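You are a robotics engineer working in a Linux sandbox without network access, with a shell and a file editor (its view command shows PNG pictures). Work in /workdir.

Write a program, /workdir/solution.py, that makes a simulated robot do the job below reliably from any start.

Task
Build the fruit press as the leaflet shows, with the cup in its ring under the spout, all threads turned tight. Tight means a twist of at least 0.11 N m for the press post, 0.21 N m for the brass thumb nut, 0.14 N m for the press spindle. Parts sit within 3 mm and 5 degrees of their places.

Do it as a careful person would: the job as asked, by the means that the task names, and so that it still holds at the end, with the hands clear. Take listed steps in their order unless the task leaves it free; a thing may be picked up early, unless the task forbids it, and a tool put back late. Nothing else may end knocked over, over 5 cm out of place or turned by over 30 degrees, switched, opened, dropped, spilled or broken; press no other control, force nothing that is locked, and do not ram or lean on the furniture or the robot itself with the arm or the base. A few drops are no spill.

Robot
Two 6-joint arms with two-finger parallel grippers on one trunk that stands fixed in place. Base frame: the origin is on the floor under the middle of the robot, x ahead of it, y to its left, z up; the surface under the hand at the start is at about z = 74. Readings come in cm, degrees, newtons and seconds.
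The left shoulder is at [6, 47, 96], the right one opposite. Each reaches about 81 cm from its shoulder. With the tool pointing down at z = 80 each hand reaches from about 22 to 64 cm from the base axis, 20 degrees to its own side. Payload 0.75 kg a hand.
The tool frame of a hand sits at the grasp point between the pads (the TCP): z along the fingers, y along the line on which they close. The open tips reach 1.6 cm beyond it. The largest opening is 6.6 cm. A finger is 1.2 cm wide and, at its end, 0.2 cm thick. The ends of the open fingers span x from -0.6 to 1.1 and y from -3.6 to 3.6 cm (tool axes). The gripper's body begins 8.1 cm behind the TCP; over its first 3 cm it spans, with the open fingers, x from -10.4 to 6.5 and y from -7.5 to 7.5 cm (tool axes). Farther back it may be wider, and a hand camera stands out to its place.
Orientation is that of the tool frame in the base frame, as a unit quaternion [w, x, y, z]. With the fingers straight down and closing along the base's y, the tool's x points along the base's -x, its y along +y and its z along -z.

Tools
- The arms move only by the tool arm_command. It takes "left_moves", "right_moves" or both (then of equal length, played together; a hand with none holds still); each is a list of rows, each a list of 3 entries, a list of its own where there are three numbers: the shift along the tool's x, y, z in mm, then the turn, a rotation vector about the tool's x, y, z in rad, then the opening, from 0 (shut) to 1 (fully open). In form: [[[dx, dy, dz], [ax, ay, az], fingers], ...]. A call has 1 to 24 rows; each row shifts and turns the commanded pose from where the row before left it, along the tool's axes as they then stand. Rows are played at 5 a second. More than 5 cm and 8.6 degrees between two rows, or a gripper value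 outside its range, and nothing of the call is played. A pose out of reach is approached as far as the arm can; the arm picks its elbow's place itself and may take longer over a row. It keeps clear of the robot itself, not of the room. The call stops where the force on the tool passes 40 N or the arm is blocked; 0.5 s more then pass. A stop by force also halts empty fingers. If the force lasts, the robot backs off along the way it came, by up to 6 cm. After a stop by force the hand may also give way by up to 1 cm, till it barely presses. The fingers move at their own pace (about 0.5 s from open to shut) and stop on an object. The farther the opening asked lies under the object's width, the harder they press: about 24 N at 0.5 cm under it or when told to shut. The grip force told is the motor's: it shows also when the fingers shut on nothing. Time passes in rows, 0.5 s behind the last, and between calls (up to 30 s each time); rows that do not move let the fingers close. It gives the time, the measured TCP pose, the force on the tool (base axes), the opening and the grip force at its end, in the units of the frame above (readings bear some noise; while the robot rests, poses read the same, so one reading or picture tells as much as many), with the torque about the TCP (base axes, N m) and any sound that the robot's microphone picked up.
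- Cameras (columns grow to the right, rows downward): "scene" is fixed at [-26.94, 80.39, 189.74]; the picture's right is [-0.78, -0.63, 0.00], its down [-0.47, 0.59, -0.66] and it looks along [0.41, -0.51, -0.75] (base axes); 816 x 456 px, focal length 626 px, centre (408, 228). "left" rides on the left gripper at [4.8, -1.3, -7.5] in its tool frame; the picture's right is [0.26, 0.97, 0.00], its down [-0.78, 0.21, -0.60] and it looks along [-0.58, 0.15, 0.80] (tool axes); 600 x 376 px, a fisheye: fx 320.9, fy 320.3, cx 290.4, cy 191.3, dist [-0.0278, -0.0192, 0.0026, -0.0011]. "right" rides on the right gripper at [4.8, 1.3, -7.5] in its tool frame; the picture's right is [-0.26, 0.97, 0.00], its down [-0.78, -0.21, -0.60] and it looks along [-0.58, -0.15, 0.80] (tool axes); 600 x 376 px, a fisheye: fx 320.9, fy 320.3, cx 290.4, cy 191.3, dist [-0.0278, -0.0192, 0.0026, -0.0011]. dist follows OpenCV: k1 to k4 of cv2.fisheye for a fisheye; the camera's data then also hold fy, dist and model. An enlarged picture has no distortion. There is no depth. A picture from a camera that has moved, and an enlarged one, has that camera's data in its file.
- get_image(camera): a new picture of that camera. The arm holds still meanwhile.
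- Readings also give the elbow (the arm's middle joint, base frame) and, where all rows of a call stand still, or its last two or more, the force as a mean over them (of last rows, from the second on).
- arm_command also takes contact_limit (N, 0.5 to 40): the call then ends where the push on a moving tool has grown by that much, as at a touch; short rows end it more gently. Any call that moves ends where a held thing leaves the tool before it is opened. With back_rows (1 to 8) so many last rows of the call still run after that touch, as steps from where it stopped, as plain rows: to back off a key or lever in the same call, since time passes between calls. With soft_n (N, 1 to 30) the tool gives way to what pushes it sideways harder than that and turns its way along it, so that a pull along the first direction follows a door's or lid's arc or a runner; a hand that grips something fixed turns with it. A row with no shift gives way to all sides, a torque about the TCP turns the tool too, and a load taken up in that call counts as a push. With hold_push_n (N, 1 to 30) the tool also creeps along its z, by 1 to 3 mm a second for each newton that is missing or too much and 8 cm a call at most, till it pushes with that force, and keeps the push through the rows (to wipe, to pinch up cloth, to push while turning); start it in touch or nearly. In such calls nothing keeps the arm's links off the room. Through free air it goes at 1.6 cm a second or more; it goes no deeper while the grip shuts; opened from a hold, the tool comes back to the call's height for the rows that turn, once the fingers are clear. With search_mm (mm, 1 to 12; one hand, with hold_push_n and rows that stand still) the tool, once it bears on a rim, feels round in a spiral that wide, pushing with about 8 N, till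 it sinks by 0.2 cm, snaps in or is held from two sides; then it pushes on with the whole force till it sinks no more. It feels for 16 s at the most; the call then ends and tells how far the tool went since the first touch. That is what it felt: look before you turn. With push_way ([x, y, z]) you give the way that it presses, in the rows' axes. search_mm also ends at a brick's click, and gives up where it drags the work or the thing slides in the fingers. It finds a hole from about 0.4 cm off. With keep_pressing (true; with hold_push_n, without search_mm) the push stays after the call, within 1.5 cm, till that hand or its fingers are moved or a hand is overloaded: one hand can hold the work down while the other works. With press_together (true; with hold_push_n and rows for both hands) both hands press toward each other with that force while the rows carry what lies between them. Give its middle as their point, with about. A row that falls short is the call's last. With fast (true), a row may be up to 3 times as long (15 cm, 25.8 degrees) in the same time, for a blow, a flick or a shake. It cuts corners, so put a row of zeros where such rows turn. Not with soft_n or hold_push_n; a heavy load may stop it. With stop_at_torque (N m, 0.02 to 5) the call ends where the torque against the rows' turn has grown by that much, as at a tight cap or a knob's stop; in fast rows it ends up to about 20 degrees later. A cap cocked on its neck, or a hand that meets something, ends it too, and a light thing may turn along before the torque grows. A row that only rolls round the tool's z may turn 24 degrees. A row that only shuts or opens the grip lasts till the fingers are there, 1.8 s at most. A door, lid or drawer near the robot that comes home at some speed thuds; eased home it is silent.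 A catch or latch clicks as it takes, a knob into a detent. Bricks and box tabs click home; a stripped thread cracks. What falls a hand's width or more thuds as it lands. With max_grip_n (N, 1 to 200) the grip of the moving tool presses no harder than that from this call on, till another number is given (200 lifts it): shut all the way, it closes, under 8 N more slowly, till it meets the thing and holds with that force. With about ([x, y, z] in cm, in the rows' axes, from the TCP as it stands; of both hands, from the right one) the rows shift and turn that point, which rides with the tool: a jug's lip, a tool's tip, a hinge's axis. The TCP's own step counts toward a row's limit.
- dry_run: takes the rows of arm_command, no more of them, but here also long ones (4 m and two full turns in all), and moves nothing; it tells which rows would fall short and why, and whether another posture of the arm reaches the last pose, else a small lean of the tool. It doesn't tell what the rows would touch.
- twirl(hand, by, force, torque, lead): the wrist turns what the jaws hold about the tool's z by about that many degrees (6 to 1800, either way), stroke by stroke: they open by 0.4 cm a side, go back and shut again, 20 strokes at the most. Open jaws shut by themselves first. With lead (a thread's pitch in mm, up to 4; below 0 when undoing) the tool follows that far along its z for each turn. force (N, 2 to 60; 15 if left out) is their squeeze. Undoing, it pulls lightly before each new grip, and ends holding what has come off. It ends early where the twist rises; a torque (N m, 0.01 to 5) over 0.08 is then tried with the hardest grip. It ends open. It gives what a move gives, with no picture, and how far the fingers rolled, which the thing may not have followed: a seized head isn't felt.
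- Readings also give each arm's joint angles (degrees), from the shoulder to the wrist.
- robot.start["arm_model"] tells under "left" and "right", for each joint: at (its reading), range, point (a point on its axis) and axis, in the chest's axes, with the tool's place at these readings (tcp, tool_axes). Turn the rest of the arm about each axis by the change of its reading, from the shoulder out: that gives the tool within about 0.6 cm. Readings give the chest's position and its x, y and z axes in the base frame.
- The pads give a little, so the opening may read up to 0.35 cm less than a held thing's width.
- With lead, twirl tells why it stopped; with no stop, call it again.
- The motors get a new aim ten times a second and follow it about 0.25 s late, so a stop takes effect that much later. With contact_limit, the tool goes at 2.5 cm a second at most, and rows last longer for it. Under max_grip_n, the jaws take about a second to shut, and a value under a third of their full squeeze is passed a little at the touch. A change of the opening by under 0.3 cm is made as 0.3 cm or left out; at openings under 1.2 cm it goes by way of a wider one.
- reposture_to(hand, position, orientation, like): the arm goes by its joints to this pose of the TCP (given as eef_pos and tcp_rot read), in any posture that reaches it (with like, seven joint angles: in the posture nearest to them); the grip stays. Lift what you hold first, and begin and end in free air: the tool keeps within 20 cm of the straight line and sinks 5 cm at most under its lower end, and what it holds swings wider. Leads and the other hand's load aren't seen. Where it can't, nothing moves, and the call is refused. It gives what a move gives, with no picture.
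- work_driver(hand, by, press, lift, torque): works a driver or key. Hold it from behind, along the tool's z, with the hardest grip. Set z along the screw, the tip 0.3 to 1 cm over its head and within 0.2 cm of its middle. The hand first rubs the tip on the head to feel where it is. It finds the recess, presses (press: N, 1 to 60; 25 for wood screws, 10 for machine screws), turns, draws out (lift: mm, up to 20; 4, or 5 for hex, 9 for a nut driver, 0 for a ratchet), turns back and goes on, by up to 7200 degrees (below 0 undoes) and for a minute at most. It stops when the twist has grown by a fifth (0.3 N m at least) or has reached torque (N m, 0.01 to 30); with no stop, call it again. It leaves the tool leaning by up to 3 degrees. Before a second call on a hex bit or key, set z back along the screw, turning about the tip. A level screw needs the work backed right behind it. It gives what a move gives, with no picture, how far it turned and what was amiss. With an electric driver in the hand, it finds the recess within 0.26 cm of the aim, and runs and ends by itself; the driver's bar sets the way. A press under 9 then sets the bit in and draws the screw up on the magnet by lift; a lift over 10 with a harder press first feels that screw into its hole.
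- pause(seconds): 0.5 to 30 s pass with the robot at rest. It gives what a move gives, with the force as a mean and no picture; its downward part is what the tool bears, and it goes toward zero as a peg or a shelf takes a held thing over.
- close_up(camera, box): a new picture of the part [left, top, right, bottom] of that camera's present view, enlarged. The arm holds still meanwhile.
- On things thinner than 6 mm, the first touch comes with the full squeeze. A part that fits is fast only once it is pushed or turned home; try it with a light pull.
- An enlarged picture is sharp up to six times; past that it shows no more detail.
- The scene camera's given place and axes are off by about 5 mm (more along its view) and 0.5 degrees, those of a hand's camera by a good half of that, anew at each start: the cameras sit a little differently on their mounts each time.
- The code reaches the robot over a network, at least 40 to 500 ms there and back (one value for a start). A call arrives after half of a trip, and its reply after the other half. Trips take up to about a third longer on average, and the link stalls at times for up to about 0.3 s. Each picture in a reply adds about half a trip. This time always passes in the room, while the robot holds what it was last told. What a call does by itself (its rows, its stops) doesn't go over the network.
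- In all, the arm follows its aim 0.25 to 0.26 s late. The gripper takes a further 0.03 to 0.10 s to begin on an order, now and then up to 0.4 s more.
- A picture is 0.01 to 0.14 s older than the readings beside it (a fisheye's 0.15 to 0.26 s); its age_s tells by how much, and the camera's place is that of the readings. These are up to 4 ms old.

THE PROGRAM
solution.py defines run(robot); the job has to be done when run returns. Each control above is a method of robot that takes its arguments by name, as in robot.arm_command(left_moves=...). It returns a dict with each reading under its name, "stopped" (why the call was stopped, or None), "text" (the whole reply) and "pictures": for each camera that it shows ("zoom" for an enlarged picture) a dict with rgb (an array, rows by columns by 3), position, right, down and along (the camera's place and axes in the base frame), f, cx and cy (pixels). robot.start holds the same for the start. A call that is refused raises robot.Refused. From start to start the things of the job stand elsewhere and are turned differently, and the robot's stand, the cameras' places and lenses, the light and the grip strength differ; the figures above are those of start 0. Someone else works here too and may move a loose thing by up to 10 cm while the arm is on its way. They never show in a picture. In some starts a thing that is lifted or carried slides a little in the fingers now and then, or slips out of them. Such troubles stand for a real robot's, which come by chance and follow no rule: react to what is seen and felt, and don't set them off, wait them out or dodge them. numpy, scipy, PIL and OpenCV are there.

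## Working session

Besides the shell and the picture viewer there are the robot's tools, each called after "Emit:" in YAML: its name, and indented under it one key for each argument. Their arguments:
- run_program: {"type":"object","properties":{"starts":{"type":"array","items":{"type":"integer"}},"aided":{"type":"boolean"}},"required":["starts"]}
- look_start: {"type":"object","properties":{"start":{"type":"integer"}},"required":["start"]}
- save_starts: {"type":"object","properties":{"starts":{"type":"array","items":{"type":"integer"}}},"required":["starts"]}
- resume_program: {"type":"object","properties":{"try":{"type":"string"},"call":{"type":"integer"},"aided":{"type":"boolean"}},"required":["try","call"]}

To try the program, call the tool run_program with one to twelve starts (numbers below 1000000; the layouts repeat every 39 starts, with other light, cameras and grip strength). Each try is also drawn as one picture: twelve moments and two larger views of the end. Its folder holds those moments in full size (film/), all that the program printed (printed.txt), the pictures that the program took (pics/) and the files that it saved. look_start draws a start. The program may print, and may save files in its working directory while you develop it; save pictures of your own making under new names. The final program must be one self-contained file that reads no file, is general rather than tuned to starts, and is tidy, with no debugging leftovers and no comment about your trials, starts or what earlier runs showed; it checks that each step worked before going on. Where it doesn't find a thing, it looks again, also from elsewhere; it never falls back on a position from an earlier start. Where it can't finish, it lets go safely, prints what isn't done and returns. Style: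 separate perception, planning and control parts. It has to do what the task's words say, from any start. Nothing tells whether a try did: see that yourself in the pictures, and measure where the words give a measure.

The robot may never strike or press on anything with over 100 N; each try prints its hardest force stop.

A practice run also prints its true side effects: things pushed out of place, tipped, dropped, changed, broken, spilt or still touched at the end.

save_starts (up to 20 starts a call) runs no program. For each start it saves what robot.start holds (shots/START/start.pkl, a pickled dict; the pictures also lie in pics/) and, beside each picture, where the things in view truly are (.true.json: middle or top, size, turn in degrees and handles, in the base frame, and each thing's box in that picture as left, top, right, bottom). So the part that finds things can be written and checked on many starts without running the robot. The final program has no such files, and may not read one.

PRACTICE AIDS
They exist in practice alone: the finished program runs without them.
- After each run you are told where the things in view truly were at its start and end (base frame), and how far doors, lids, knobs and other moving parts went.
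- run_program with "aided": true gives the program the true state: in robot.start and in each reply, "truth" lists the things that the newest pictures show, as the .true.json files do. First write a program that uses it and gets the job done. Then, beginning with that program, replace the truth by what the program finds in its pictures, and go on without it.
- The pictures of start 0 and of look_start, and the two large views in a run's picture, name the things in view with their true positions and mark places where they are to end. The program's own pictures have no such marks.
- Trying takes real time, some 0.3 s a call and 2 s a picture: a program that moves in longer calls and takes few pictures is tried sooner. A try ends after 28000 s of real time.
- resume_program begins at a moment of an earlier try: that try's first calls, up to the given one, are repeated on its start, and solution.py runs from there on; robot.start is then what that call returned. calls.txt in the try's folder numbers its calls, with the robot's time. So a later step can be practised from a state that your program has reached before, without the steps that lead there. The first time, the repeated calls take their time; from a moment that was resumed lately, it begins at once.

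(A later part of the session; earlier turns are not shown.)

```bash
cd /workdir; wc -l src/*
```

```text
   185 src/a_geometry.py
   121 src/b_robot.py
   422 src/c_parts.py
   312 src/d_vision.py
   328 src/e_scene.py
   361 src/f_planning.py
   233 src/g_control.py
   555 src/h_job.py
  2517 total
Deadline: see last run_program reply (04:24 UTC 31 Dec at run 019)
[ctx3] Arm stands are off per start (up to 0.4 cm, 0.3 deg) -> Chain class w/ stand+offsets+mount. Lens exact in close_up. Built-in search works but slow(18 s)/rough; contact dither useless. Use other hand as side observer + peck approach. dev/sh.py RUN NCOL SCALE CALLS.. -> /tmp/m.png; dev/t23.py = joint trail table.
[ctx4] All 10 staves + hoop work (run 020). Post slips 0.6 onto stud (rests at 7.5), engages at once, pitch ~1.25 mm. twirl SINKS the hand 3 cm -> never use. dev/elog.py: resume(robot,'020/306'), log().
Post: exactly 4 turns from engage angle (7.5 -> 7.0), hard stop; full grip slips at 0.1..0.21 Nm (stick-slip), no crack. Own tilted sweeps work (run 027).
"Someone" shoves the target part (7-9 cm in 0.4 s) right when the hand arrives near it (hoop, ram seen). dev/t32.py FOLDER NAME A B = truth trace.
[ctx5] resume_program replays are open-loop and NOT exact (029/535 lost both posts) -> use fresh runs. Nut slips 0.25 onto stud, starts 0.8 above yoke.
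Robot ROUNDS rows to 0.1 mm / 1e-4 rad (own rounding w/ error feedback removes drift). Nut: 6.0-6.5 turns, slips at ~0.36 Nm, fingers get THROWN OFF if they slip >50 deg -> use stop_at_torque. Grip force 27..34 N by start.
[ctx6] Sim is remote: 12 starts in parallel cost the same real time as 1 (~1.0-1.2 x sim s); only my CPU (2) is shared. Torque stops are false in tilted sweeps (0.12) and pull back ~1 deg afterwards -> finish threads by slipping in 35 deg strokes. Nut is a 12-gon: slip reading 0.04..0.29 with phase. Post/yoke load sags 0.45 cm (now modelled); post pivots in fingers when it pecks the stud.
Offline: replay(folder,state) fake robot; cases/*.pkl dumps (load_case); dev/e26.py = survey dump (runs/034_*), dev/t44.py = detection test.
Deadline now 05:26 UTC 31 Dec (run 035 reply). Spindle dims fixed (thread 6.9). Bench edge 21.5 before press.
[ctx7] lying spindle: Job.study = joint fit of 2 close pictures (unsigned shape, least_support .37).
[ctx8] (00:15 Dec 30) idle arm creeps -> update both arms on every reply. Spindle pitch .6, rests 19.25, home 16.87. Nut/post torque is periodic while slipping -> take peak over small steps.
```

```bash
cd /workdir; cat src/a_geometry.py src/b_robot.py src/c_parts.py
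```

```text
"""Builds the fruit press of the leaflet with two soft, roughly calibrated arms.

Lengths are in cm and joint angles in degrees. A pose is a 4 x 4 matrix; a twist is a shift and a rotation vector.
"""
import functools
import itertools
import math
from collections import namedtuple

import cv2
import numpy as np

# ======================================================================================================================
# Geometry
# ======================================================================================================================

inv = np.linalg.inv
norm = np.linalg.norm
UP = np.array([0.0, 0.0, 1.0])


def pose(place=(0, 0, 0), axes=None):
    """A pose, or a stack of poses, from places and rotation matrices."""
    place, axes = np.asarray(place, float), np.eye(3) if axes is None else axes
    result = np.zeros(np.broadcast_shapes(place.shape[:-1], axes.shape[:-2]) + (4, 4))
    result[..., :3, :3], result[..., :3, 3], result[..., 3, 3] = axes, place, 1
    return result


def shift(x=0.0, y=0.0, z=0.0):
    return pose(np.stack(np.broadcast_arrays(x, y, z), -1))


def turn(axis, degrees):
    """A turn, or a stack of turns, about the x, y or z axis."""
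    angle = np.radians(degrees)
    i, j = {"x": (1, 2), "y": (2, 0), "z": (0, 1)}[axis]
    result = np.zeros(np.shape(angle) + (4, 4)) + np.eye(4)
    result[..., i, i] = result[..., j, j] = np.cos(angle)
    result[..., j, i] = np.sin(angle)
    result[..., i, j] = -result[..., j, i]
    return result


def standing(x, y, z, yaw=0.0):
    return shift(x, y, z) @ turn("z", yaw)


def from_twist(twist):
    return pose(twist[:3], cv2.Rodrigues(np.array(twist[3:], float))[0])


def to_twist(frame):
    axes = frame[..., :3, :3]
    sine = (axes[..., [2, 0, 1], [1, 2, 0]] - axes[..., [1, 2, 0], [2, 0, 1]]) / 2
    length = norm(sine, axis=-1, keepdims=True)
    angle = np.arctan2(length, (np.trace(axes, axis1=-2, axis2=-1)[..., None] - 1) / 2)
    return np.concatenate([frame[..., :3, 3], sine * angle / np.maximum(length, 1e-12)], -1)


def adjoint(frame):
    """The matrix that carries a small twist out of a frame into its parent."""
    axes = frame[:3, :3]
    return np.block([[axes, np.cross(frame[:3, 3], axes.T).T], [np.zeros((3, 3)), axes]])


def spread(shifts, degrees):
    """The covariance of a twist, from its standard deviations along and about the axes."""
    return np.diag(np.r_[np.ones(3) * shifts, np.radians(np.ones(3) * degrees)] ** 2)


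def spread_about(frame, pivot, shifts, degrees):
    """The covariance of a frame's twist when it may shift along the axes of a pivot and turn about them."""
    carry = adjoint(inv(frame) @ pivot)
    return carry @ spread(shifts, degrees) @ carry.T


def moved(frame, points):
    return np.asarray(points, float) @ np.swapaxes(frame[..., :3, :3], -1, -2) + (
        frame[..., None, :3, 3] if np.ndim(points) > 1 else frame[..., :3, 3])


def quaternion_of(frame):
    vector = cv2.Rodrigues(frame[:3, :3].copy())[0].ravel()
    return [math.cos(norm(vector) / 2), *(vector / norm(vector) * math.sin(norm(vector) / 2)).tolist()]


def grid(*ranges):
    """All combinations of some values, one flat array for each."""
    return [values.ravel() for values in np.meshgrid(*ranges, indexing="ij")]


def squared_up(axes):
    left, _, right = np.linalg.svd(axes)
    return left @ right


def yaw_of(frame):
    return math.degrees(math.atan2(frame[1, 0], frame[0, 0]))


def lean_of(frame):
    return math.degrees(math.acos(min(1.0, frame[2, 2])))


def wrapped(degrees, period=360):
    return (degrees + period / 2) % period - period / 2


def gap_between(first, second):
    """How far two poses are apart, in cm and in degrees."""
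    twist = to_twist(inv(first) @ second)
    return norm(twist[..., :3], axis=-1), np.degrees(norm(twist[..., 3:], axis=-1))


def between(first, second, shares):
    twist = to_twist(inv(first) @ second)
    return np.array([first @ from_twist(twist * share) for share in shares])


class Solids:
    """A set of blocks and tubes. An item is (pose of the middle, half sizes, bore); a block's bore is below zero."""

    def __init__(self, items):
        self.inward = inv(np.array([item[0] for item in items]).reshape(-1, 4, 4))
        self.half = np.array([item[1] for item in items], float).reshape(-1, 1, 3)
        self.bore = np.array([item[2] for item in items], float).reshape(-1, 1)

    def _distances(self, points, chosen):
        local, half, bore = moved(self.inward[chosen], points), self.half[chosen], self.bore[chosen]
        over = np.abs(local) - half
        radius = np.hypot(local[..., 0], local[..., 1])
        wall = np.maximum(radius - half[..., 0], np.where(bore > 0, bore - radius, -np.inf))
        x, y, z = np.where(bore < 0, over[..., 0], wall), np.where(bore < 0, over[..., 1], wall.clip(None, 0)), over[..., 2]
        outside = np.sqrt(x.clip(0) ** 2 + y.clip(0) ** 2 + z.clip(0) ** 2)
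        return outside + np.maximum(np.maximum(x, z), np.where(bore < 0, y, x)).clip(None, 0)

    def clearance(self, centres, radii, enough):
        """For each set of balls, their least distance to the solids, up to the distance that is enough."""
        result = np.full(len(centres), float(enough))
        middles = centres.mean(1)
        extent = (norm(centres - middles[:, None], axis=2) + radii).max(1)
        near = self._distances(middles, slice(None)) < extent + enough
        for k in np.flatnonzero(near.any(1)):
            sets = np.flatnonzero(near[k])
            distances = self._distances(centres[sets].reshape(-1, 3), [k]).reshape(len(sets), -1)
            result[sets] = np.minimum(result[sets], (distances - radii).min(1))
        return result

    def hide(self, eye, points, skin=0.03):
        """Which points cannot be seen from the eye."""
        start = moved(self.inward, [eye])
        ray = moved(self.inward, points) - start + 1e-9
        half = self.half - skin
        ends = (-half - start) / ray, (half - start) / ray
        enter, leave = np.minimum(*ends).max(2).clip(0), np.maximum(*ends).min(2).clip(None, 1)
        square = (ray[..., :2] ** 2).sum(2)
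        nearest = -(ray[..., :2] * start[..., :2]).sum(2) / square
        miss = ((start[..., :2] + nearest[..., None] * ray[..., :2]) ** 2).sum(2)
        outer = np.where(self.bore < 0, np.inf, np.sqrt((half[..., 0] ** 2 - miss).clip(0) / square))
        inner = np.where(self.bore > 0, np.sqrt(((self.bore + skin) ** 2 - miss).clip(0) / square), 0)
        enter, leave = np.maximum(enter, nearest - outer), np.minimum(leave, nearest + outer)
        return ((enter < np.minimum(leave, nearest - inner)) | (np.maximum(enter, nearest + inner) < leave)).any(0)


def block(x, y, z, frame=np.eye(4)):
    """A solid block over three ranges."""
    ranges = np.sort(np.array([x, y, z], float))
    return frame @ pose(ranges.mean(1)), np.ptp(ranges, axis=1) / 2, -1.0


def tube(radius, z, bore=0.0, frame=np.eye(4)):
    return frame @ shift(z=np.mean(z)), np.array([radius, radius, np.ptp(z) / 2]), bore


def corners_of(item):
    middle, half, bore = item
    around = np.sqrt(2 if bore < 0 else 1.17) * np.exp(1j * np.pi / 4 * np.arange(1, 9, 2 if bore < 0 else 1))
    return moved(middle, [half * [at.real, at.imag, z] for at in around for z in (-1, 1)])


def placed(frame, items):
    return [(frame @ middle, half, bore) for middle, half, bore in items]


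# ======================================================================================================================
# The robot's build
# ======================================================================================================================

SIDES = {"left": 1, "right": -1}
UPPER_ARM, ELBOW_BEND, FOREARM, HAND_LENGTH = 30.594, 11.31, 30.0, 19.97
JOINT_RANGE = np.array([[-170, -98, 24, -169, 6, -169], [170, 70, 172, 169, 123, 169]], float)
FULL_OPENING, FINGER_TIP, PAD_MIDDLE = 6.6, 1.6, 0.3


class Chain:
    """The build of one arm. Its joints, its camera and its stand may be off their drawing by a little."""

    def __init__(self, hand, mount):
        self.hand, self.side, self.stated_mount = hand, SIDES[hand], mount
        self.adjust(np.zeros(18))

    def adjust(self, errors):
        self.offsets, self.mount = errors[:6], self.stated_mount @ from_twist(errors[6:12])
        self.stand = shift(6.0, 47.0 * self.side, 96.0) @ from_twist(errors[12:])
        return self

    def frames(self, joints):
        """The poses of elbow, wrist and tool for joint readings, which may be stacked."""
        side, q = self.side, np.moveaxis(joints + self.offsets, -1, 0)
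        elbow = self.stand @ turn("z", -side * q[0]) @ turn("y", q[1] + ELBOW_BEND) @ shift(z=UPPER_ARM)
        wrist = elbow @ turn("y", q[2] - ELBOW_BEND) @ shift(z=FOREARM)
        return elbow, wrist, wrist @ turn("z", -side * q[3]) @ turn("y", q[4]) @ standing(0, 0, HAND_LENGTH, -side * q[5])

    def tool(self, joints):
        return self.frames(joints)[2]

    def camera(self, joints):
        return self.tool(joints) @ self.mount

    def joints_for(self, tool):
        """Joint readings for tool poses, elbow up and wrist bent down; NaN where the arm is too short."""
        side, tool = self.side, inv(self.stand) @ tool
        x, y, z = np.moveaxis(tool[..., :3, 3] - HAND_LENGTH * tool[..., :3, 2], -1, 0)
        cosine = (x * x + y * y + z * z - UPPER_ARM ** 2 - FOREARM ** 2) / (2 * UPPER_ARM * FOREARM)
        bend = np.arccos(np.where(np.abs(cosine) <= 1, cosine, np.nan))
        rise = np.arctan2(np.hypot(x, y), z) - np.arctan2(FOREARM * np.sin(bend), UPPER_ARM + FOREARM * np.cos(bend))
        swing = np.arctan2(y, x)
        rest = turn("y", -np.degrees(rise + bend)) @ turn("z", -np.degrees(swing)) @ tool
        joints = [-side * swing, rise, bend, -side * np.arctan2(rest[..., 1, 2], rest[..., 0, 2]),
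                  np.arccos(rest[..., 2, 2].clip(-1, 1)), -side * np.arctan2(rest[..., 2, 1], -rest[..., 2, 0])]
        return np.degrees(np.stack(joints, -1)) + [0, -ELBOW_BEND, ELBOW_BEND, 0, 0, 0] - self.offsets

    def jacobian(self, joints):
        """The tool's twist, in its own axes, for a degree of each joint."""
        return to_twist(inv(self.tool(joints)) @ self.tool(joints + 0.01 * np.eye(6))).T / 0.01

    def bearing_to(self, place):
        return math.degrees(math.atan2(*(place[:2] - self.stand[:2, 3])[::-1]))

    def solids(self, joints, opening):
        elbow, wrist, tool = self.frames(joints)
        return [tube(5.0, (-UPPER_ARM, 3), frame=elbow), tube(3.6, (-FOREARM, 3), frame=wrist),
                *placed(tool, hand_solids(opening))]


DRAWN = {hand: Chain(hand, np.eye(4)) for hand in SIDES}


def joint_room(joints):
    """How many degrees the joint that is nearest to an end of its range has left."""
    return np.nan_to_num(np.minimum(joints - JOINT_RANGE[0], JOINT_RANGE[1] - joints), nan=-99).min(-1)


def pointing(place, bearing=0.0, tilt=0.0, roll=0.0):
    """A tool pose: fingers down, swung out by tilt toward the bearing, then rolled about themselves."""
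    return pose(place) @ turn("z", bearing) @ turn("y", 180 - np.asarray(tilt)) @ turn("z", roll)


def pinching(place, bearing, tilt, depth):
    """A tool pose like pointing, with the place between the pads at some depth from their tips."""
    return pointing(place, bearing, tilt) @ shift(-PAD_MIDDLE, 0, np.subtract(depth, FINGER_TIP))


def finger_section(z):
    """A finger's range across (x) and outward from half the opening (y) at a place along it."""
    along = [-7.5, -5.6, -4.4, FINGER_TIP]
    return [np.interp(z, along, ends) for ends in
            ([-1.9, -2.5, -2.6, -0.25], [1.9, 2.6, 2.6, 0.85], [0.6, 0.6, 0.5, 0.0], [2.5, 2.5, 2.45, 0.2])]


def finger_corners(opening, sign, stations):
    sections = [(z, finger_section(z)) for z in stations]
    return np.array([(x, sign * (opening / 2 + y), z) for z, ends in sections for x in ends[:2] for y in ends[2:]])


def finger_balls(opening):
    """Balls (x, y, z, radius) that fill both fingers."""
    balls = []
    for z in (1.5, 1.1, 0.5, -0.2, -1.1, -2.2, -3.4, -4.7, -6.3):
        left, right, inner, outer = finger_section(z)
        radius = (outer - inner) / 2 + 0.02
        balls += [(x, sign * (opening + inner + outer) / 2, z, radius)
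                  for x in np.linspace(left + 0.8 * radius, right - 0.8 * radius, 3) for sign in (1, -1)]
    return np.array(balls)


def body_balls(hand):
    """Balls that fill the gripper's rail, its camera, the bracket opposite and the wrist."""
    rail = [(x, y, -8.8, 1.55) for x in (-0.8, 0.8) for y in np.linspace(-6.4, 6.4, 8)]
    camera = [(5.4, -1.3 * SIDES[hand], -8.4, 1.3), (3.2, -1.3 * SIDES[hand], -8.8, 0.8)]
    bracket = [(-8.4, -0.9, -11.6, 2.3), (-8.4, 0.9, -11.6, 2.3), (-5.0, 0, -12.3, 1.6), (-2.8, 0, -9.8, 1.5)]
    return np.array(rail + camera + bracket + [(-0.8, 0, -11.8, 3.0), (0, 0, -15, 3.7), (0, 0, -19.5, 3.6)])


def hand_solids(opening, wider=0.0):
    """Solids round a hand, in its tool's frame, whose fingers may open wider."""
    solids = [tube(3.8, (-HAND_LENGTH - 2, -9)), block((-10.4, -2), (-2.3, 2.3), (-13.7, -9.3)),
              block((-2.0, 2.0), (-7.6, 7.6), (-10, -7.3)), block((2, 6.5), (-2.4, 2.4), (-9.5, -7.2))]
    for near, far in itertools.pairwise((FINGER_TIP, 0.8, -0.2, -1.5, -3, -7.3)):
        left, right, _, outer = finger_section(max(far, -4.4))
        solids += [block((left, right), (sign * opening / 2, sign * ((opening + wider) / 2 + outer)), (far, near))
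                   for sign in (1, -1)]
    return solids


# ======================================================================================================================
# The parts, each in a frame at the middle of its underside
# ======================================================================================================================

TABLE, WALL_TOP = 74.0, 115.5


def rectangle(x, y):
    return np.array([(x[0], y[0]), (x[1], y[0]), (x[1], y[1]), (x[0], y[1])], float)


def polygon(apothem, count):
    angles = np.arange(count) * 2 * np.pi / count
    return np.c_[np.cos(angles), np.sin(angles)] * apothem / np.cos(np.pi / count)


def both(half):
    return -half, half


def balls_in(solids):
    """Balls that roughly fill some solids."""
    balls = []
    for middle, half, bore in solids:
        if bore > 0 or (bore == 0 and half[0] > 1.5 * half[2]):
            radius = max(0.45, min(half[2], (half[0] - bore) / 2))
            rim = half[0] - min(radius, (half[0] - bore) / 2)
            spots = [(*at, z) for at in polygon(rim, 14) * np.cos(np.pi / 14) for z in {*both(max(0, half[2] - radius))}]
        else:
            radius = half.min()
            spots = itertools.product(*(np.linspace(*both(h - radius), math.ceil(min(12, h / radius - 0.1))) for h in half))
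        balls += [(*moved(middle, spot), radius) for spot in spots]
    return np.array(balls).reshape(-1, 4)


def leaning(height, raised):
    """The ways in which fingers that come a little from one side tip a part as they shut on it at some height."""
< truncated lines 344-418 >
....solids += placed(frame, shape.solids)
        return whole

    def laid(self, rest):
        """How this shape looks when it lies in one of its rests."""
        shape = Shape(self.spacing).joined([(self.lying, rest)])
        shape.edges[:, 7] = 0
        return shape

    def corners(self):
        return np.vstack([corners_of(solid) for solid in self.solids])

    def keys(self):
        """Points and directions of the key edges; where none are named, of the level ones that show from above."""
        if self.edges[:, 7].any():
            return self.edges[self.edges[:, 7] > 0]
        points, ways, _ = self.outline(300 * UP)
        return np.c_[points, ways][(np.abs(ways[:, 2]) < 0.4) & ~Solids(self.solids).hide(300 * UP, points)]

    @property
    def middle(self):
        return (self.corners.min(0) + self.corners.max(0)) / 2

    def outline(self, eye):
        """Points, directions and signs of all edges, with those that the round sides show to this eye."""
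        rows = [self.edges[:, :7]]
        for frame, radius, heights, sign in self.rounds:
            x, y, _ = moved(inv(frame), eye)
            for side in (1, -1) if math.hypot(x, y) > radius else ():
                angle = math.atan2(y, x) + side * math.acos(radius / math.hypot(x, y))
                points = np.c_[np.tile([radius * math.cos(angle), radius * math.sin(angle)], (len(heights), 1)), heights]
                rows.append(np.c_[moved(frame, points), np.tile([*(side * frame[:3, 2]), sign], (len(heights), 1))])
        rows = np.vstack(rows)
        return rows[:, :3], rows[:, 3:6], rows[:, 6]


BOARD_TOP, TRAY_FLOOR, LUG_TOP, SLOT_TOP, STUD_TOP = 1.2, 5.68, 6.98, 7.49, 8.1
SLOT_RADIUS, STUD_SPAN, RING_PLACE = 5.9, 10.8, -12.2
SLOT_BEARINGS = (54, 18, -18, -54, -90), (-126, -162, 162, 126, 90)
STAVE_HALF, STAVE_LENGTH = (0.5, 1.45), 9.8
POST_SHOULDER, POST_LENGTH, YOKE_HEIGHT, BUSH_TOP, BAR_HEIGHT = 11.2, 13.8, 1.55, 2.0, 8.07


def base_shape():
    shape = Shape(0.7)
    shape.circle(8.79, 6.99, key=True, span=165)
    shape.circle(8.38, 6.99, -1, span=165)
    shape.circle(8.78, 4.98, span=165)
    shape.loop(polygon(6.84, 10), SLOT_TOP, 1, key=True)
    shape.loop(polygon(5.05, 10), SLOT_TOP, -1, key=True)
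    shape.loop(polygon(5.05, 10), TRAY_FLOOR, 1)
    for bearing in sum(SLOT_BEARINGS, ()):
        shape.loop(rectangle((5.364, 6.433), both(1.495)), SLOT_TOP, -1, frame=turn("z", bearing))
        shape.solids.append(block((5.05, 6.84), both(1.9), (TRAY_FLOOR, SLOT_TOP), turn("z", bearing)))
    shape.loop(rectangle((-15.87, 9.89), both(13.4)), BOARD_TOP - 0.03, key=True)
    shape.circle(2.99, BOARD_TOP, -1, key=True, frame=shift(RING_PLACE))
    shape.circle(3.3, BOARD_TOP, 1, frame=shift(RING_PLACE))
    for side in (1, -1):
        for x in both(1.43):
            shape.line((x, side * 8.8, 6.85), (x, side * 12.32, 6.85), key=True)
            shape.line((x, side * 8.8, 5.17), (x, side * 12.32, 5.17))
        shape.line((-1.43, side * 12.32, 6.85), (1.43, side * 12.32, 6.85), key=True)
        shape.solids.append(block(both(1.43), (side * 8.4, side * 12.32), (5.17, 6.85)))
        shape.side(0.36, (LUG_TOP, STUD_TOP), frame=shift(y=side * STUD_SPAN))
        shape.circle(0.3, STUD_TOP, frame=shift(y=side * STUD_SPAN))
        for y in (1.33, 0.97):
            shape.line((-8.8, side * y, 6.65), (-11.2, side * y, 6.65))
        for x in (-14.45, 8.46):
            shape.circle(0.41, BOARD_TOP + 0.1, frame=shift(x, side * 11.97))
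        shape.paint("red", [(0, side * 9.5), (-10, side * 0.6)], LUG_TOP)
        shape.paint("wood", [(-14, side * 9), (-9, side * 11), (-14, side * 5), (7, side * 11)], BOARD_TOP)
    shape.solids += [tube(8.79, (5.0, 6.99), 8.38), tube(8.79, (5.0, TRAY_FLOOR)), tube(6.5, (BOARD_TOP, 5.0)),
                     block((-11.2, -8.6), both(1.33), (5.0, 6.65)), block((-15.87, 9.89), both(13.4), (0, BOARD_TOP - 0.03))]
    shape.paint("red", [*polygon(3, 8), *polygon(1.2, 4)], TRAY_FLOOR + 0.8)
    return shape


def stave_shape():
    shape, (x, y) = Shape(0.6, 180, weight=0.25), STAVE_HALF
    shape.solids.append(block(both(x), both(y), (0.1, STAVE_LENGTH - 0.1)))
    for z in (0.15, STAVE_LENGTH - 0.15):
        shape.loop(rectangle(both(x), both(y)), z)
    shape.loop(rectangle(both(x - 0.15), both(y - 0.15)), STAVE_LENGTH, key=True)
    for corner in rectangle(both(x), both(y)):
        shape.line((*corner, 0.15), (*corner, STAVE_LENGTH - 0.15))
    shape.lying, shape.rests = shape.joined([]), [shift(-4.9, 0, x) @ turn("y", 90)]
    shape.lying.spots += [("wood", np.array([-x, aside, z])) for aside in both(0.7) for z in (1, 4.9, 8.8)]
    shape.paint("wood", [(0, 0)], STAVE_LENGTH)
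    for aside in (-0.5, 0, 0.5):
        shape.grip(2 * x, (0, aside, STAVE_LENGTH - 1.1), [90], TOP_TILTS, 0.8, abs(aside) / 2)
    shape.grip(2 * y, (0, 0, STAVE_LENGTH - 1.0), [0], TOP_TILTS, 0.7, 0.5)
    shape.grip(2 * y, (0, 0, STAVE_LENGTH - 0.45), [0], TOP_TILTS, 0.3, 1.0)
    shape.grip(2 * y, (0, 0, STAVE_LENGTH - 3.0), [0], ALL_TILTS, 0.3, 1.5)
    shape.grip(2 * x, (0, 0, STAVE_LENGTH - 3.0), [90], ALL_TILTS, 0.8, 1.0)
    upside_down = shift(z=STAVE_LENGTH) @ turn("x", 180)
    shape.symmetries = np.concatenate([shape.symmetries, upside_down @ shape.symmetries])
    return shape


def stave_rack_shape():
    shape = Shape(0.7, 180)
    shape.box(both(10.76), both(5.3), (0, 2.58), key=True)
    shape.paint("wood", [(x, y) for x in (-10, -6.3, -2.1, 2.1, 6.3, 10) for y in (-4.5, 0, 4.5)], 2.58)
    return shape


def ram_shape():
    shape = Shape(0.5, 0, weight=0.6)
    shape.rod(4.88, (0, 1.3), key=True)
    shape.side(1.39, (1.3, 10.6))
    shape.circle(1.39, 1.3)
    shape.side(1.5, (10.6, 11.2))
    shape.circle(1.5, 10.6)
    shape.circle(1.42, 11.2, key=True)
    shape.lying, shape.rests = shape.joined([]), [shift(-4, 0, 5.04) @ turn("y", 108.85)]
    shape.lying.spots += [("wood", z * UP) for z in (1, 3, 5, 7, 9)]
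    shape.paint("wood", polygon(3.6, 8), 1.3)
    shape.paint("plain", polygon(0.4, 3), 11.2)
    shape.grip(2.9, (0, 0, 10.3), [0], TOP_TILTS, 0.8)
    shape.grip(2.8, (0, 0, 6.5), [0], ALL_TILTS, 0.7, 0.5)
    return shape


def cup_shape():
    shape = Shape(0.4, 0, weight=0.4)
    shape.side(2.68, (0, 3.1), 2.5)
    shape.circle(2.68, 0.05)
    shape.rod(2.78, (3.11, 3.4), 2.5, key=True)
    shape.solids.append(tube(2.68, (0, 0.2)))
    shape.paint("plain", polygon(1.5, 6), 3.4)
    shape.grip(5.45, (0, 0, 2.5), [0], TOP_TILTS, 0.6)
    shape.grip(5.45, (0, 0, 2.75), [0], np.arange(40, 61, 3), 0.45, 0.7)
    shape.leans = leaning(2.6, 2.6)
    return shape


def hoop_shape():
    shape = Shape(0.6, 180, weight=0.6)
    shape.side(7.09, (0, 1.6), 6.75)
    shape.solids.append(tube(7.09, (1.3, 1.6), 5.56))
    shape.circle(7.09, 0)
    shape.circle(7.09, 1.6, key=True)
    shape.circle(5.56, 1.6, key=True)
    for side in (1, -1):
        shape.box(both(1.15), sorted((side * 7.0, side * 8.8)), (0.35, 1.55), key=True)
        shape.paint("dark", [(x, side * y) for x in both(0.5) for y in (7.6, 8.3)], 1.6)
    shape.paint("dark", polygon(6.1, 12), 1.6)
    shape.paint("light", [*polygon(3, 4), *polygon(9, 6)], 1.6)
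    for bearing in range(-72, 73, 36):
        shape.grip(1.53, moved(turn("z", bearing), (6.32, 0, 1.0)), [bearing + 90], TOP_TILTS, 0.5)
    return shape


def yoke_shape():
    shape = Shape(0.6, 180, weight=1.2)
    shape.box(both(12.4), both(1.5), (0, YOKE_HEIGHT), key=True)
    shape.rod(1.4, (YOKE_HEIGHT, BUSH_TOP), 0.75, key=True)
    for side in (1, -1):
        shape.circle(0.44, YOKE_HEIGHT, -1, frame=shift(side * STUD_SPAN))
        shape.paint("red", [(side * x, y) for x in (3, 6, 9, 11.8) for y in both(0.8)], YOKE_HEIGHT)
    for x in (-4.5, -2.5, 0, 2.5, 4.5):
        shape.grip(3.0, (x, 0, 0.9), [0], TOP_TILTS, 0.5, abs(x) / 2.5)
    shape.leans = leaning(0.9, 1.05)
    return shape


def post_rack_shape():
    shape = Shape(0.6, 180)
    shape.box(both(12.9), both(2.8), (0, 2.8), key=True)
    shape.paint("wood", [(x, y) for x in (-12.1, -8.3, -2.5, 2.5, 8.3, 12.1) for y in both(1.9)], 2.8)
    return shape


def post_shape():
    shape = Shape(0.5, 0, weight=0.9)
    shape.rod(0.9, (0, POST_SHOULDER))
    shape.side(0.38, (POST_SHOULDER, POST_LENGTH - 0.1))
    shape.circle(0.3, POST_LENGTH)
    shape.lying, shape.rests = shape.joined([]), [shift(-6.5, 0, 0.9) @ turn("y", 90)]
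    shape.lying.spots += [("metal", z * UP) for z in (1, 4, 7, 10)]
    shape.grip(1.8, (0, 0, 10.3), [0], ALL_TILTS, 0.6)
    shape.grip(1.8, (0, 0, 6.0), [0], ALL_TILTS, 0.6, 0.3)
    return shape


def nut_shape():
    shape = Shape(0.35, 0, weight=0.3)
    shape.rod(0.92, (0, 0.4))
    shape.side(1.5, (0.45, 1.45), 0.44)
    shape.circle(1.41, 1.5, key=True)
    shape.circle(0.44, 1.5, key=True)
    shape.paint("wood", polygon(0.8, 3), 1.5)
    shape.grip(3.0, (0, 0, 1.05), [0], TOP_TILTS, 0.5)
    return shape


def spindle_shape(shine=0):
    """With shine, the metal is taken to be brighter than the shade that surrounds it on the bench."""
    shape = Shape(0.4, 180, weight=0.8, least_support=0.37)
    shape.side(0.68, (0.15, 6.9), sign=shine)
    shape.circle(0.48, 0)
    shape.side(1.29, (6.95, 9.05), sign=-shine)
    for z in (6.9, 9.1):
        shape.circle(1.17, z)
    for side in (1, -1):
        shape.side(0.49, (1.3, 4.13), frame=shift(z=BAR_HEIGHT) @ turn("y", side * 90), sign=shine)
        shape.circle(0.42, 4.17, frame=shift(z=BAR_HEIGHT) @ turn("y", side * 90))
    for z in (7.5, 8.5):
        shape.paint("dark", [(x, 0) for x in both(0.6)], z)
    if shine:
        shape.paint("metal", [(x, 0) for x in (*both(2.4), *both(3.4))], BAR_HEIGHT)
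        shape.spots += [("metal", z * UP) for z in (1, 2.5, 4, 5.5)]
        return shape
    shape.grip(2.6, (0, 0, BAR_HEIGHT + 0.15), np.arange(-30, 31, 15), TOP_TILTS, 1.1)
    for z, cost in ((5.4, 0.7), (4.0, 1.2)):
        shape.grip(1.4, (0, 0, z), np.arange(0, 180, 15), ALL_TILTS, 0.45, cost)
    shape.lying, shape.rests = spindle_shape(shine=1), [shift(-5, 0, 0.65) @ turn("y", 85) @ turn("z", 90)]
    shape.stance = shape.rests[0]
    return shape


def leaflet_shape():
    shape, lean = Shape(1.5), turn("y", 30)
    shape.solids += [block((0, 0.3), both(21), (0, 29.7), lean), block((6, 17), both(21), (0, 10))]
    for z in (0, 29.7):
        shape.line((0, -21, z), (0, 21, z), key=True, frame=lean)
    for y in both(21):
        shape.line((0, y, 0), (0, y, 29.7), frame=lean)
    for z in (0.8, 28.9):
        shape.spots += [("paper", moved(lean, (0, y, z))) for y in (-20.3, -15, -10, -5, 0, 20.3)]
    shape.spots += [("paper", moved(lean, (0, y, 15))) for y in both(20.4)]
    return shape


def room_solids(press):
    """The bench, the robot's own platform and the low walls that stand to the left of the press and behind it."""
    x, y = press[:2, 3]
    return [block((x - 21.6, 200), both(200), (0, TABLE - 0.15)), block((-30, 17.4), both(63), (0, 83.6)),
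            block((-100, 200), (y + 65.5, y + 78), (0, WALL_TOP)), block((x + 53, x + 66), both(200), (0, WALL_TOP))]


BASE, STAVE, STAVE_RACK, RAM, CUP = base_shape(), stave_shape(), stave_rack_shape(), ram_shape(), cup_shape()
HOOP, YOKE, POST_RACK, POST, NUT = hoop_shape(), yoke_shape(), post_rack_shape(), post_shape(), nut_shape()
SPINDLE, LEAFLET = spindle_shape(), leaflet_shape()
SPINDLE_SEAT = shift(z=0.5)
STAVE_SEATS = [shift(4.2 * i, 2.8 * j, 0.8) for j in (1, -1) for i in range(-2, 3)]
POST_SEATS = [shift(10.5 * side, 0, 2.8) for side in (1, -1)]
NUT_SEATS = [shift(5.6 * side, 0, 2.8) for side in (1, -1)]

# How a round part is held for turning, and a thread: turns from its first to its end, cm a turn, N m when tight.
Hold = namedtuple("Hold", "width height depth")
Thread = namedtuple("Thread", "hold turns pitch twist")
POST_THREAD, NUT_THREAD = Thread(Hold(1.8, 10.3, 0.8), 4, 0.125, 0.11), Thread(Hold(3.0, 1.05, 0.5), 6.5, 0.125, 0.21)
SPINDLE_THREAD = Thread(None, 4, 0.6, 0.14)
STAVE_TOP, YOKE_LEVEL = TRAY_FLOOR + STAVE_LENGTH, LUG_TOP + POST_SHOULDER
POST_TOP = LUG_TOP + POST_LENGTH


class Target(namedtuple("Target", "name seats costs mouth hover play thread lead_in", defaults=[UP, 0.1, None, 0])):
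    """Where a part is to go in the press: the poses at which it may be let go and their costs, the height at which it
    first meets the press, the shift from there to where it hovers, by how much it may miss the mouth, its thread and
    how far that has to be turned before the part stays on it."""

    @property
    def home(self):
        return self.seats[0] @ shift(z=-self.thread.turns * self.thread.pitch if self.thread else 0)

    def way_out(self, frame):
        """The shift that takes a part from a pose by its seat to where it hovers."""
        return self.hover + UP * max(0, self.mouth - frame[2, 3])

    def within(self, press):
        return self._replace(seats=[press @ seat for seat in self.seats], mouth=self.mouth + press[2, 3])

    def holds(self, shape, frame):
        """Whether a part with this pose sits in its place, or on the thread that leads there."""
        offs = inv(self.seats[0]) @ frame @ shape.symmetries
        off = offs[gap_between(np.eye(4), offs)[1].argmin()]
        askew = gap_between(np.eye(4), off)[1] if shape.period and not self.thread else lean_of(off)
        return norm(off[:2, 3]) < 0.3 and askew < 5 and (self.home - self.seats[0])[2, 3] - 0.3 < off[2, 3] < 0.25


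def stave_target(bearing):
    seat = turn("z", bearing) @ shift(SLOT_RADIUS, 0, TRAY_FLOOR)
    return Target(f"stave at {bearing} degrees", [seat, shift(z=1.15) @ seat], [0, 0.5], SLOT_TOP, play=0.12)


def post_target(hand):
    return Target(f"{hand} post", [shift(0, SIDES[hand] * STUD_SPAN, LUG_TOP + 0.5)], [0], STUD_TOP, thread=POST_THREAD)


def nut_target(hand):
    seat = shift(0, SIDES[hand] * STUD_SPAN, YOKE_LEVEL + YOKE_HEIGHT + 0.8)
    return Target(f"{hand} nut", [seat], [0], POST_TOP, thread=NUT_THREAD)


HOOP_TARGET = Target("hoop", [shift(z=STAVE_TOP - 1.35)], [0], STAVE_TOP, play=0.13)
RAM_TARGET = Target("ram", [shift(z=TRAY_FLOOR)], [0], SLOT_TOP, 9.8 * UP, 0.13)
YOKE_TARGET = Target("yoke", [standing(0, 0, YOKE_LEVEL, 90)], [0], POST_TOP)
SPINDLE_TARGET = Target("spindle", standing(0, 0, YOKE_LEVEL + 1.08, np.arange(0, 180, 15)), [0] * 12,
                        YOKE_LEVEL + BUSH_TOP, play=0.13, thread=SPINDLE_THREAD, lead_in=45)
CUP_TARGET = Target("cup", [shift(RING_PLACE, 0, BOARD_TOP)], [0], BOARD_TOP, np.array([-3.0, 0, 1.0]), 0.13)

# The leaflet's steps, in its order.
STEPS = [*((STAVE, stave_target(bearing)) for bearing in sum(SLOT_BEARINGS, ())), (HOOP, HOOP_TARGET), (RAM, RAM_TARGET),
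         *((POST, post_target(hand)) for hand in SIDES), (YOKE, YOKE_TARGET), *((NUT, nut_target(hand)) for hand in SIDES),
         (SPINDLE, SPINDLE_TARGET), (CUP, CUP_TARGET)]
```

```bash
cd /workdir; sed -n 34,118p src/c_parts.py
```

```text
def leaning(height, raised):
    """The ways in which fingers that come a little from one side tip a part as they shut on it at some height."""
    return [shift(z=raised) @ turn("x", lean) @ shift(z=-height) for lean in (*both(7), *both(11))]


Grip = namedtuple("Grip", "tool width cost")
ALL_TILTS, TOP_TILTS = np.arange(-130, 131, 10), np.r_[-60:0:10, 0:66:5]


class Shape:
    """What a part is like: points on its edges, round sides, spots of colour, the solids that fill it and its grips.

    An edge's sign tells that it is brighter on its left (1) or right (-1); a key edge is level and easy to see."""

    def __init__(self, spacing, period=360, weight=0.0, least_support=0.45):
        self.spacing, self.period, self.weight, self.least_support = spacing, period, weight, least_support
        self.edges, self.rounds, self.spots, self.solids, self.grips = np.zeros((0, 8)), [], [], [], []
        self.symmetries, self.leans = turn("z", np.arange(0, 360, period or 10)), []
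        self.lying, self.rests, self.stance = self, [], np.eye(4)

    def _add(self, points, ways, sign, key, frame):
        rows = np.c_[moved(frame, points), ways @ frame[:3, :3].T, np.tile([sign, key], (len(points), 1))]
        self.edges = np.vstack([self.edges, rows])

    def line(self, start, end, sign=0, key=False, frame=np.eye(4)):
        way = np.subtract(end, start)
        count = max(3, round(norm(way) / self.spacing))
        shares = (np.arange(count)[:, None] + 1) / (count + 1)
        self._add(start + way * shares, np.tile(way / norm(way), (count, 1)), sign, key, frame)

    def loop(self, corners, z, sign=0, key=False, frame=np.eye(4)):
        for start, end in zip(corners, np.roll(corners, -1, 0)):
            self.line((*start, z), (*end, z), sign, key, frame)

    def circle(self, radius, z, sign=0, key=False, frame=np.eye(4), span=180):
        count = max(10, round(radius * np.radians(2 * span) / self.spacing))
        angles = np.radians(span) * ((2 * np.arange(count) + 1) / count - 1)
        cos, sin = np.cos(angles), np.sin(angles)
        self._add(np.c_[radius * cos, radius * sin, 0 * cos + z], np.c_[-sin, cos, 0 * cos], sign, key, frame)

    def box(self, x, y, z, key=False, frame=np.eye(4)):
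        self.solids.append(block(x, y, z, frame))
        self.loop(rectangle(x, y), z[0], frame=frame)
        self.loop(rectangle(x, y), z[1], key=key, frame=frame)
        for corner in rectangle(x, y):
            self.line((*corner, z[0]), (*corner, z[1]), frame=frame)

    def side(self, radius, z, bore=0.0, frame=np.eye(4), sign=0):
        self.solids.append(tube(radius, z, bore, frame))
        self.rounds.append((frame, radius, np.linspace(*z, max(2, round(np.ptp(z) / self.spacing)) + 2)[1:-1], sign))

    def rod(self, radius, z, bore=0.0, key=False, frame=np.eye(4)):
        self.side(radius, z, bore, frame)
        self.circle(radius, z[0], frame=frame)
        self.circle(radius, z[1], key=key, frame=frame)
        if bore:
            self.circle(bore, z[1], key=key, frame=frame)

    def paint(self, colour, corners, z):
        self.spots += [(colour, np.array([*corner, z])) for corner in corners]

    def grip(self, width, place, bearings, tilts, depth, cost=0.0):
        """Grips across a width at a place, as far as the hand keeps clear of the rest of the part."""
        tools = pinching(place, *grid(bearings, tilts), depth)
        balls = np.vstack([finger_balls(width + 0.6), body_balls("left"), body_balls("right")])
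        rooms = [Solids(self.solids).clearance(moved(tools @ shift(z=-back), balls[:, :3]), balls[:, 3], 1) for back in (0, 1, 3)]
        self.grips += [Grip(tool, width, cost) for tool in tools[np.min(rooms, 0) > 0.18]]

    def joined(self, others):
        """This shape together with others, each given with its pose."""
        whole = Shape(self.spacing, self.period)
        for shape, frame in [(self, np.eye(4)), *others]:
            rows = np.c_[moved(frame, shape.edges[:, :3]), shape.edges[:, 3:6] @ frame[:3, :3].T, shape.edges[:, 6:]]
            whole.edges = np.vstack([whole.edges, rows])
            whole.rounds += [(frame @ inner, *rest) for inner, *rest in shape.rounds]
            whole.spots += [(colour, moved(frame, point)) for colour, point in shape.spots]
            whole.solids += placed(frame, shape.solids)
        return whole

    def laid(self, rest):
        """How this shape looks when it lies in one of its rests."""
        shape = Shape(self.spacing).joined([(self.lying, rest)])
        shape.edges[:, 7] = 0
```

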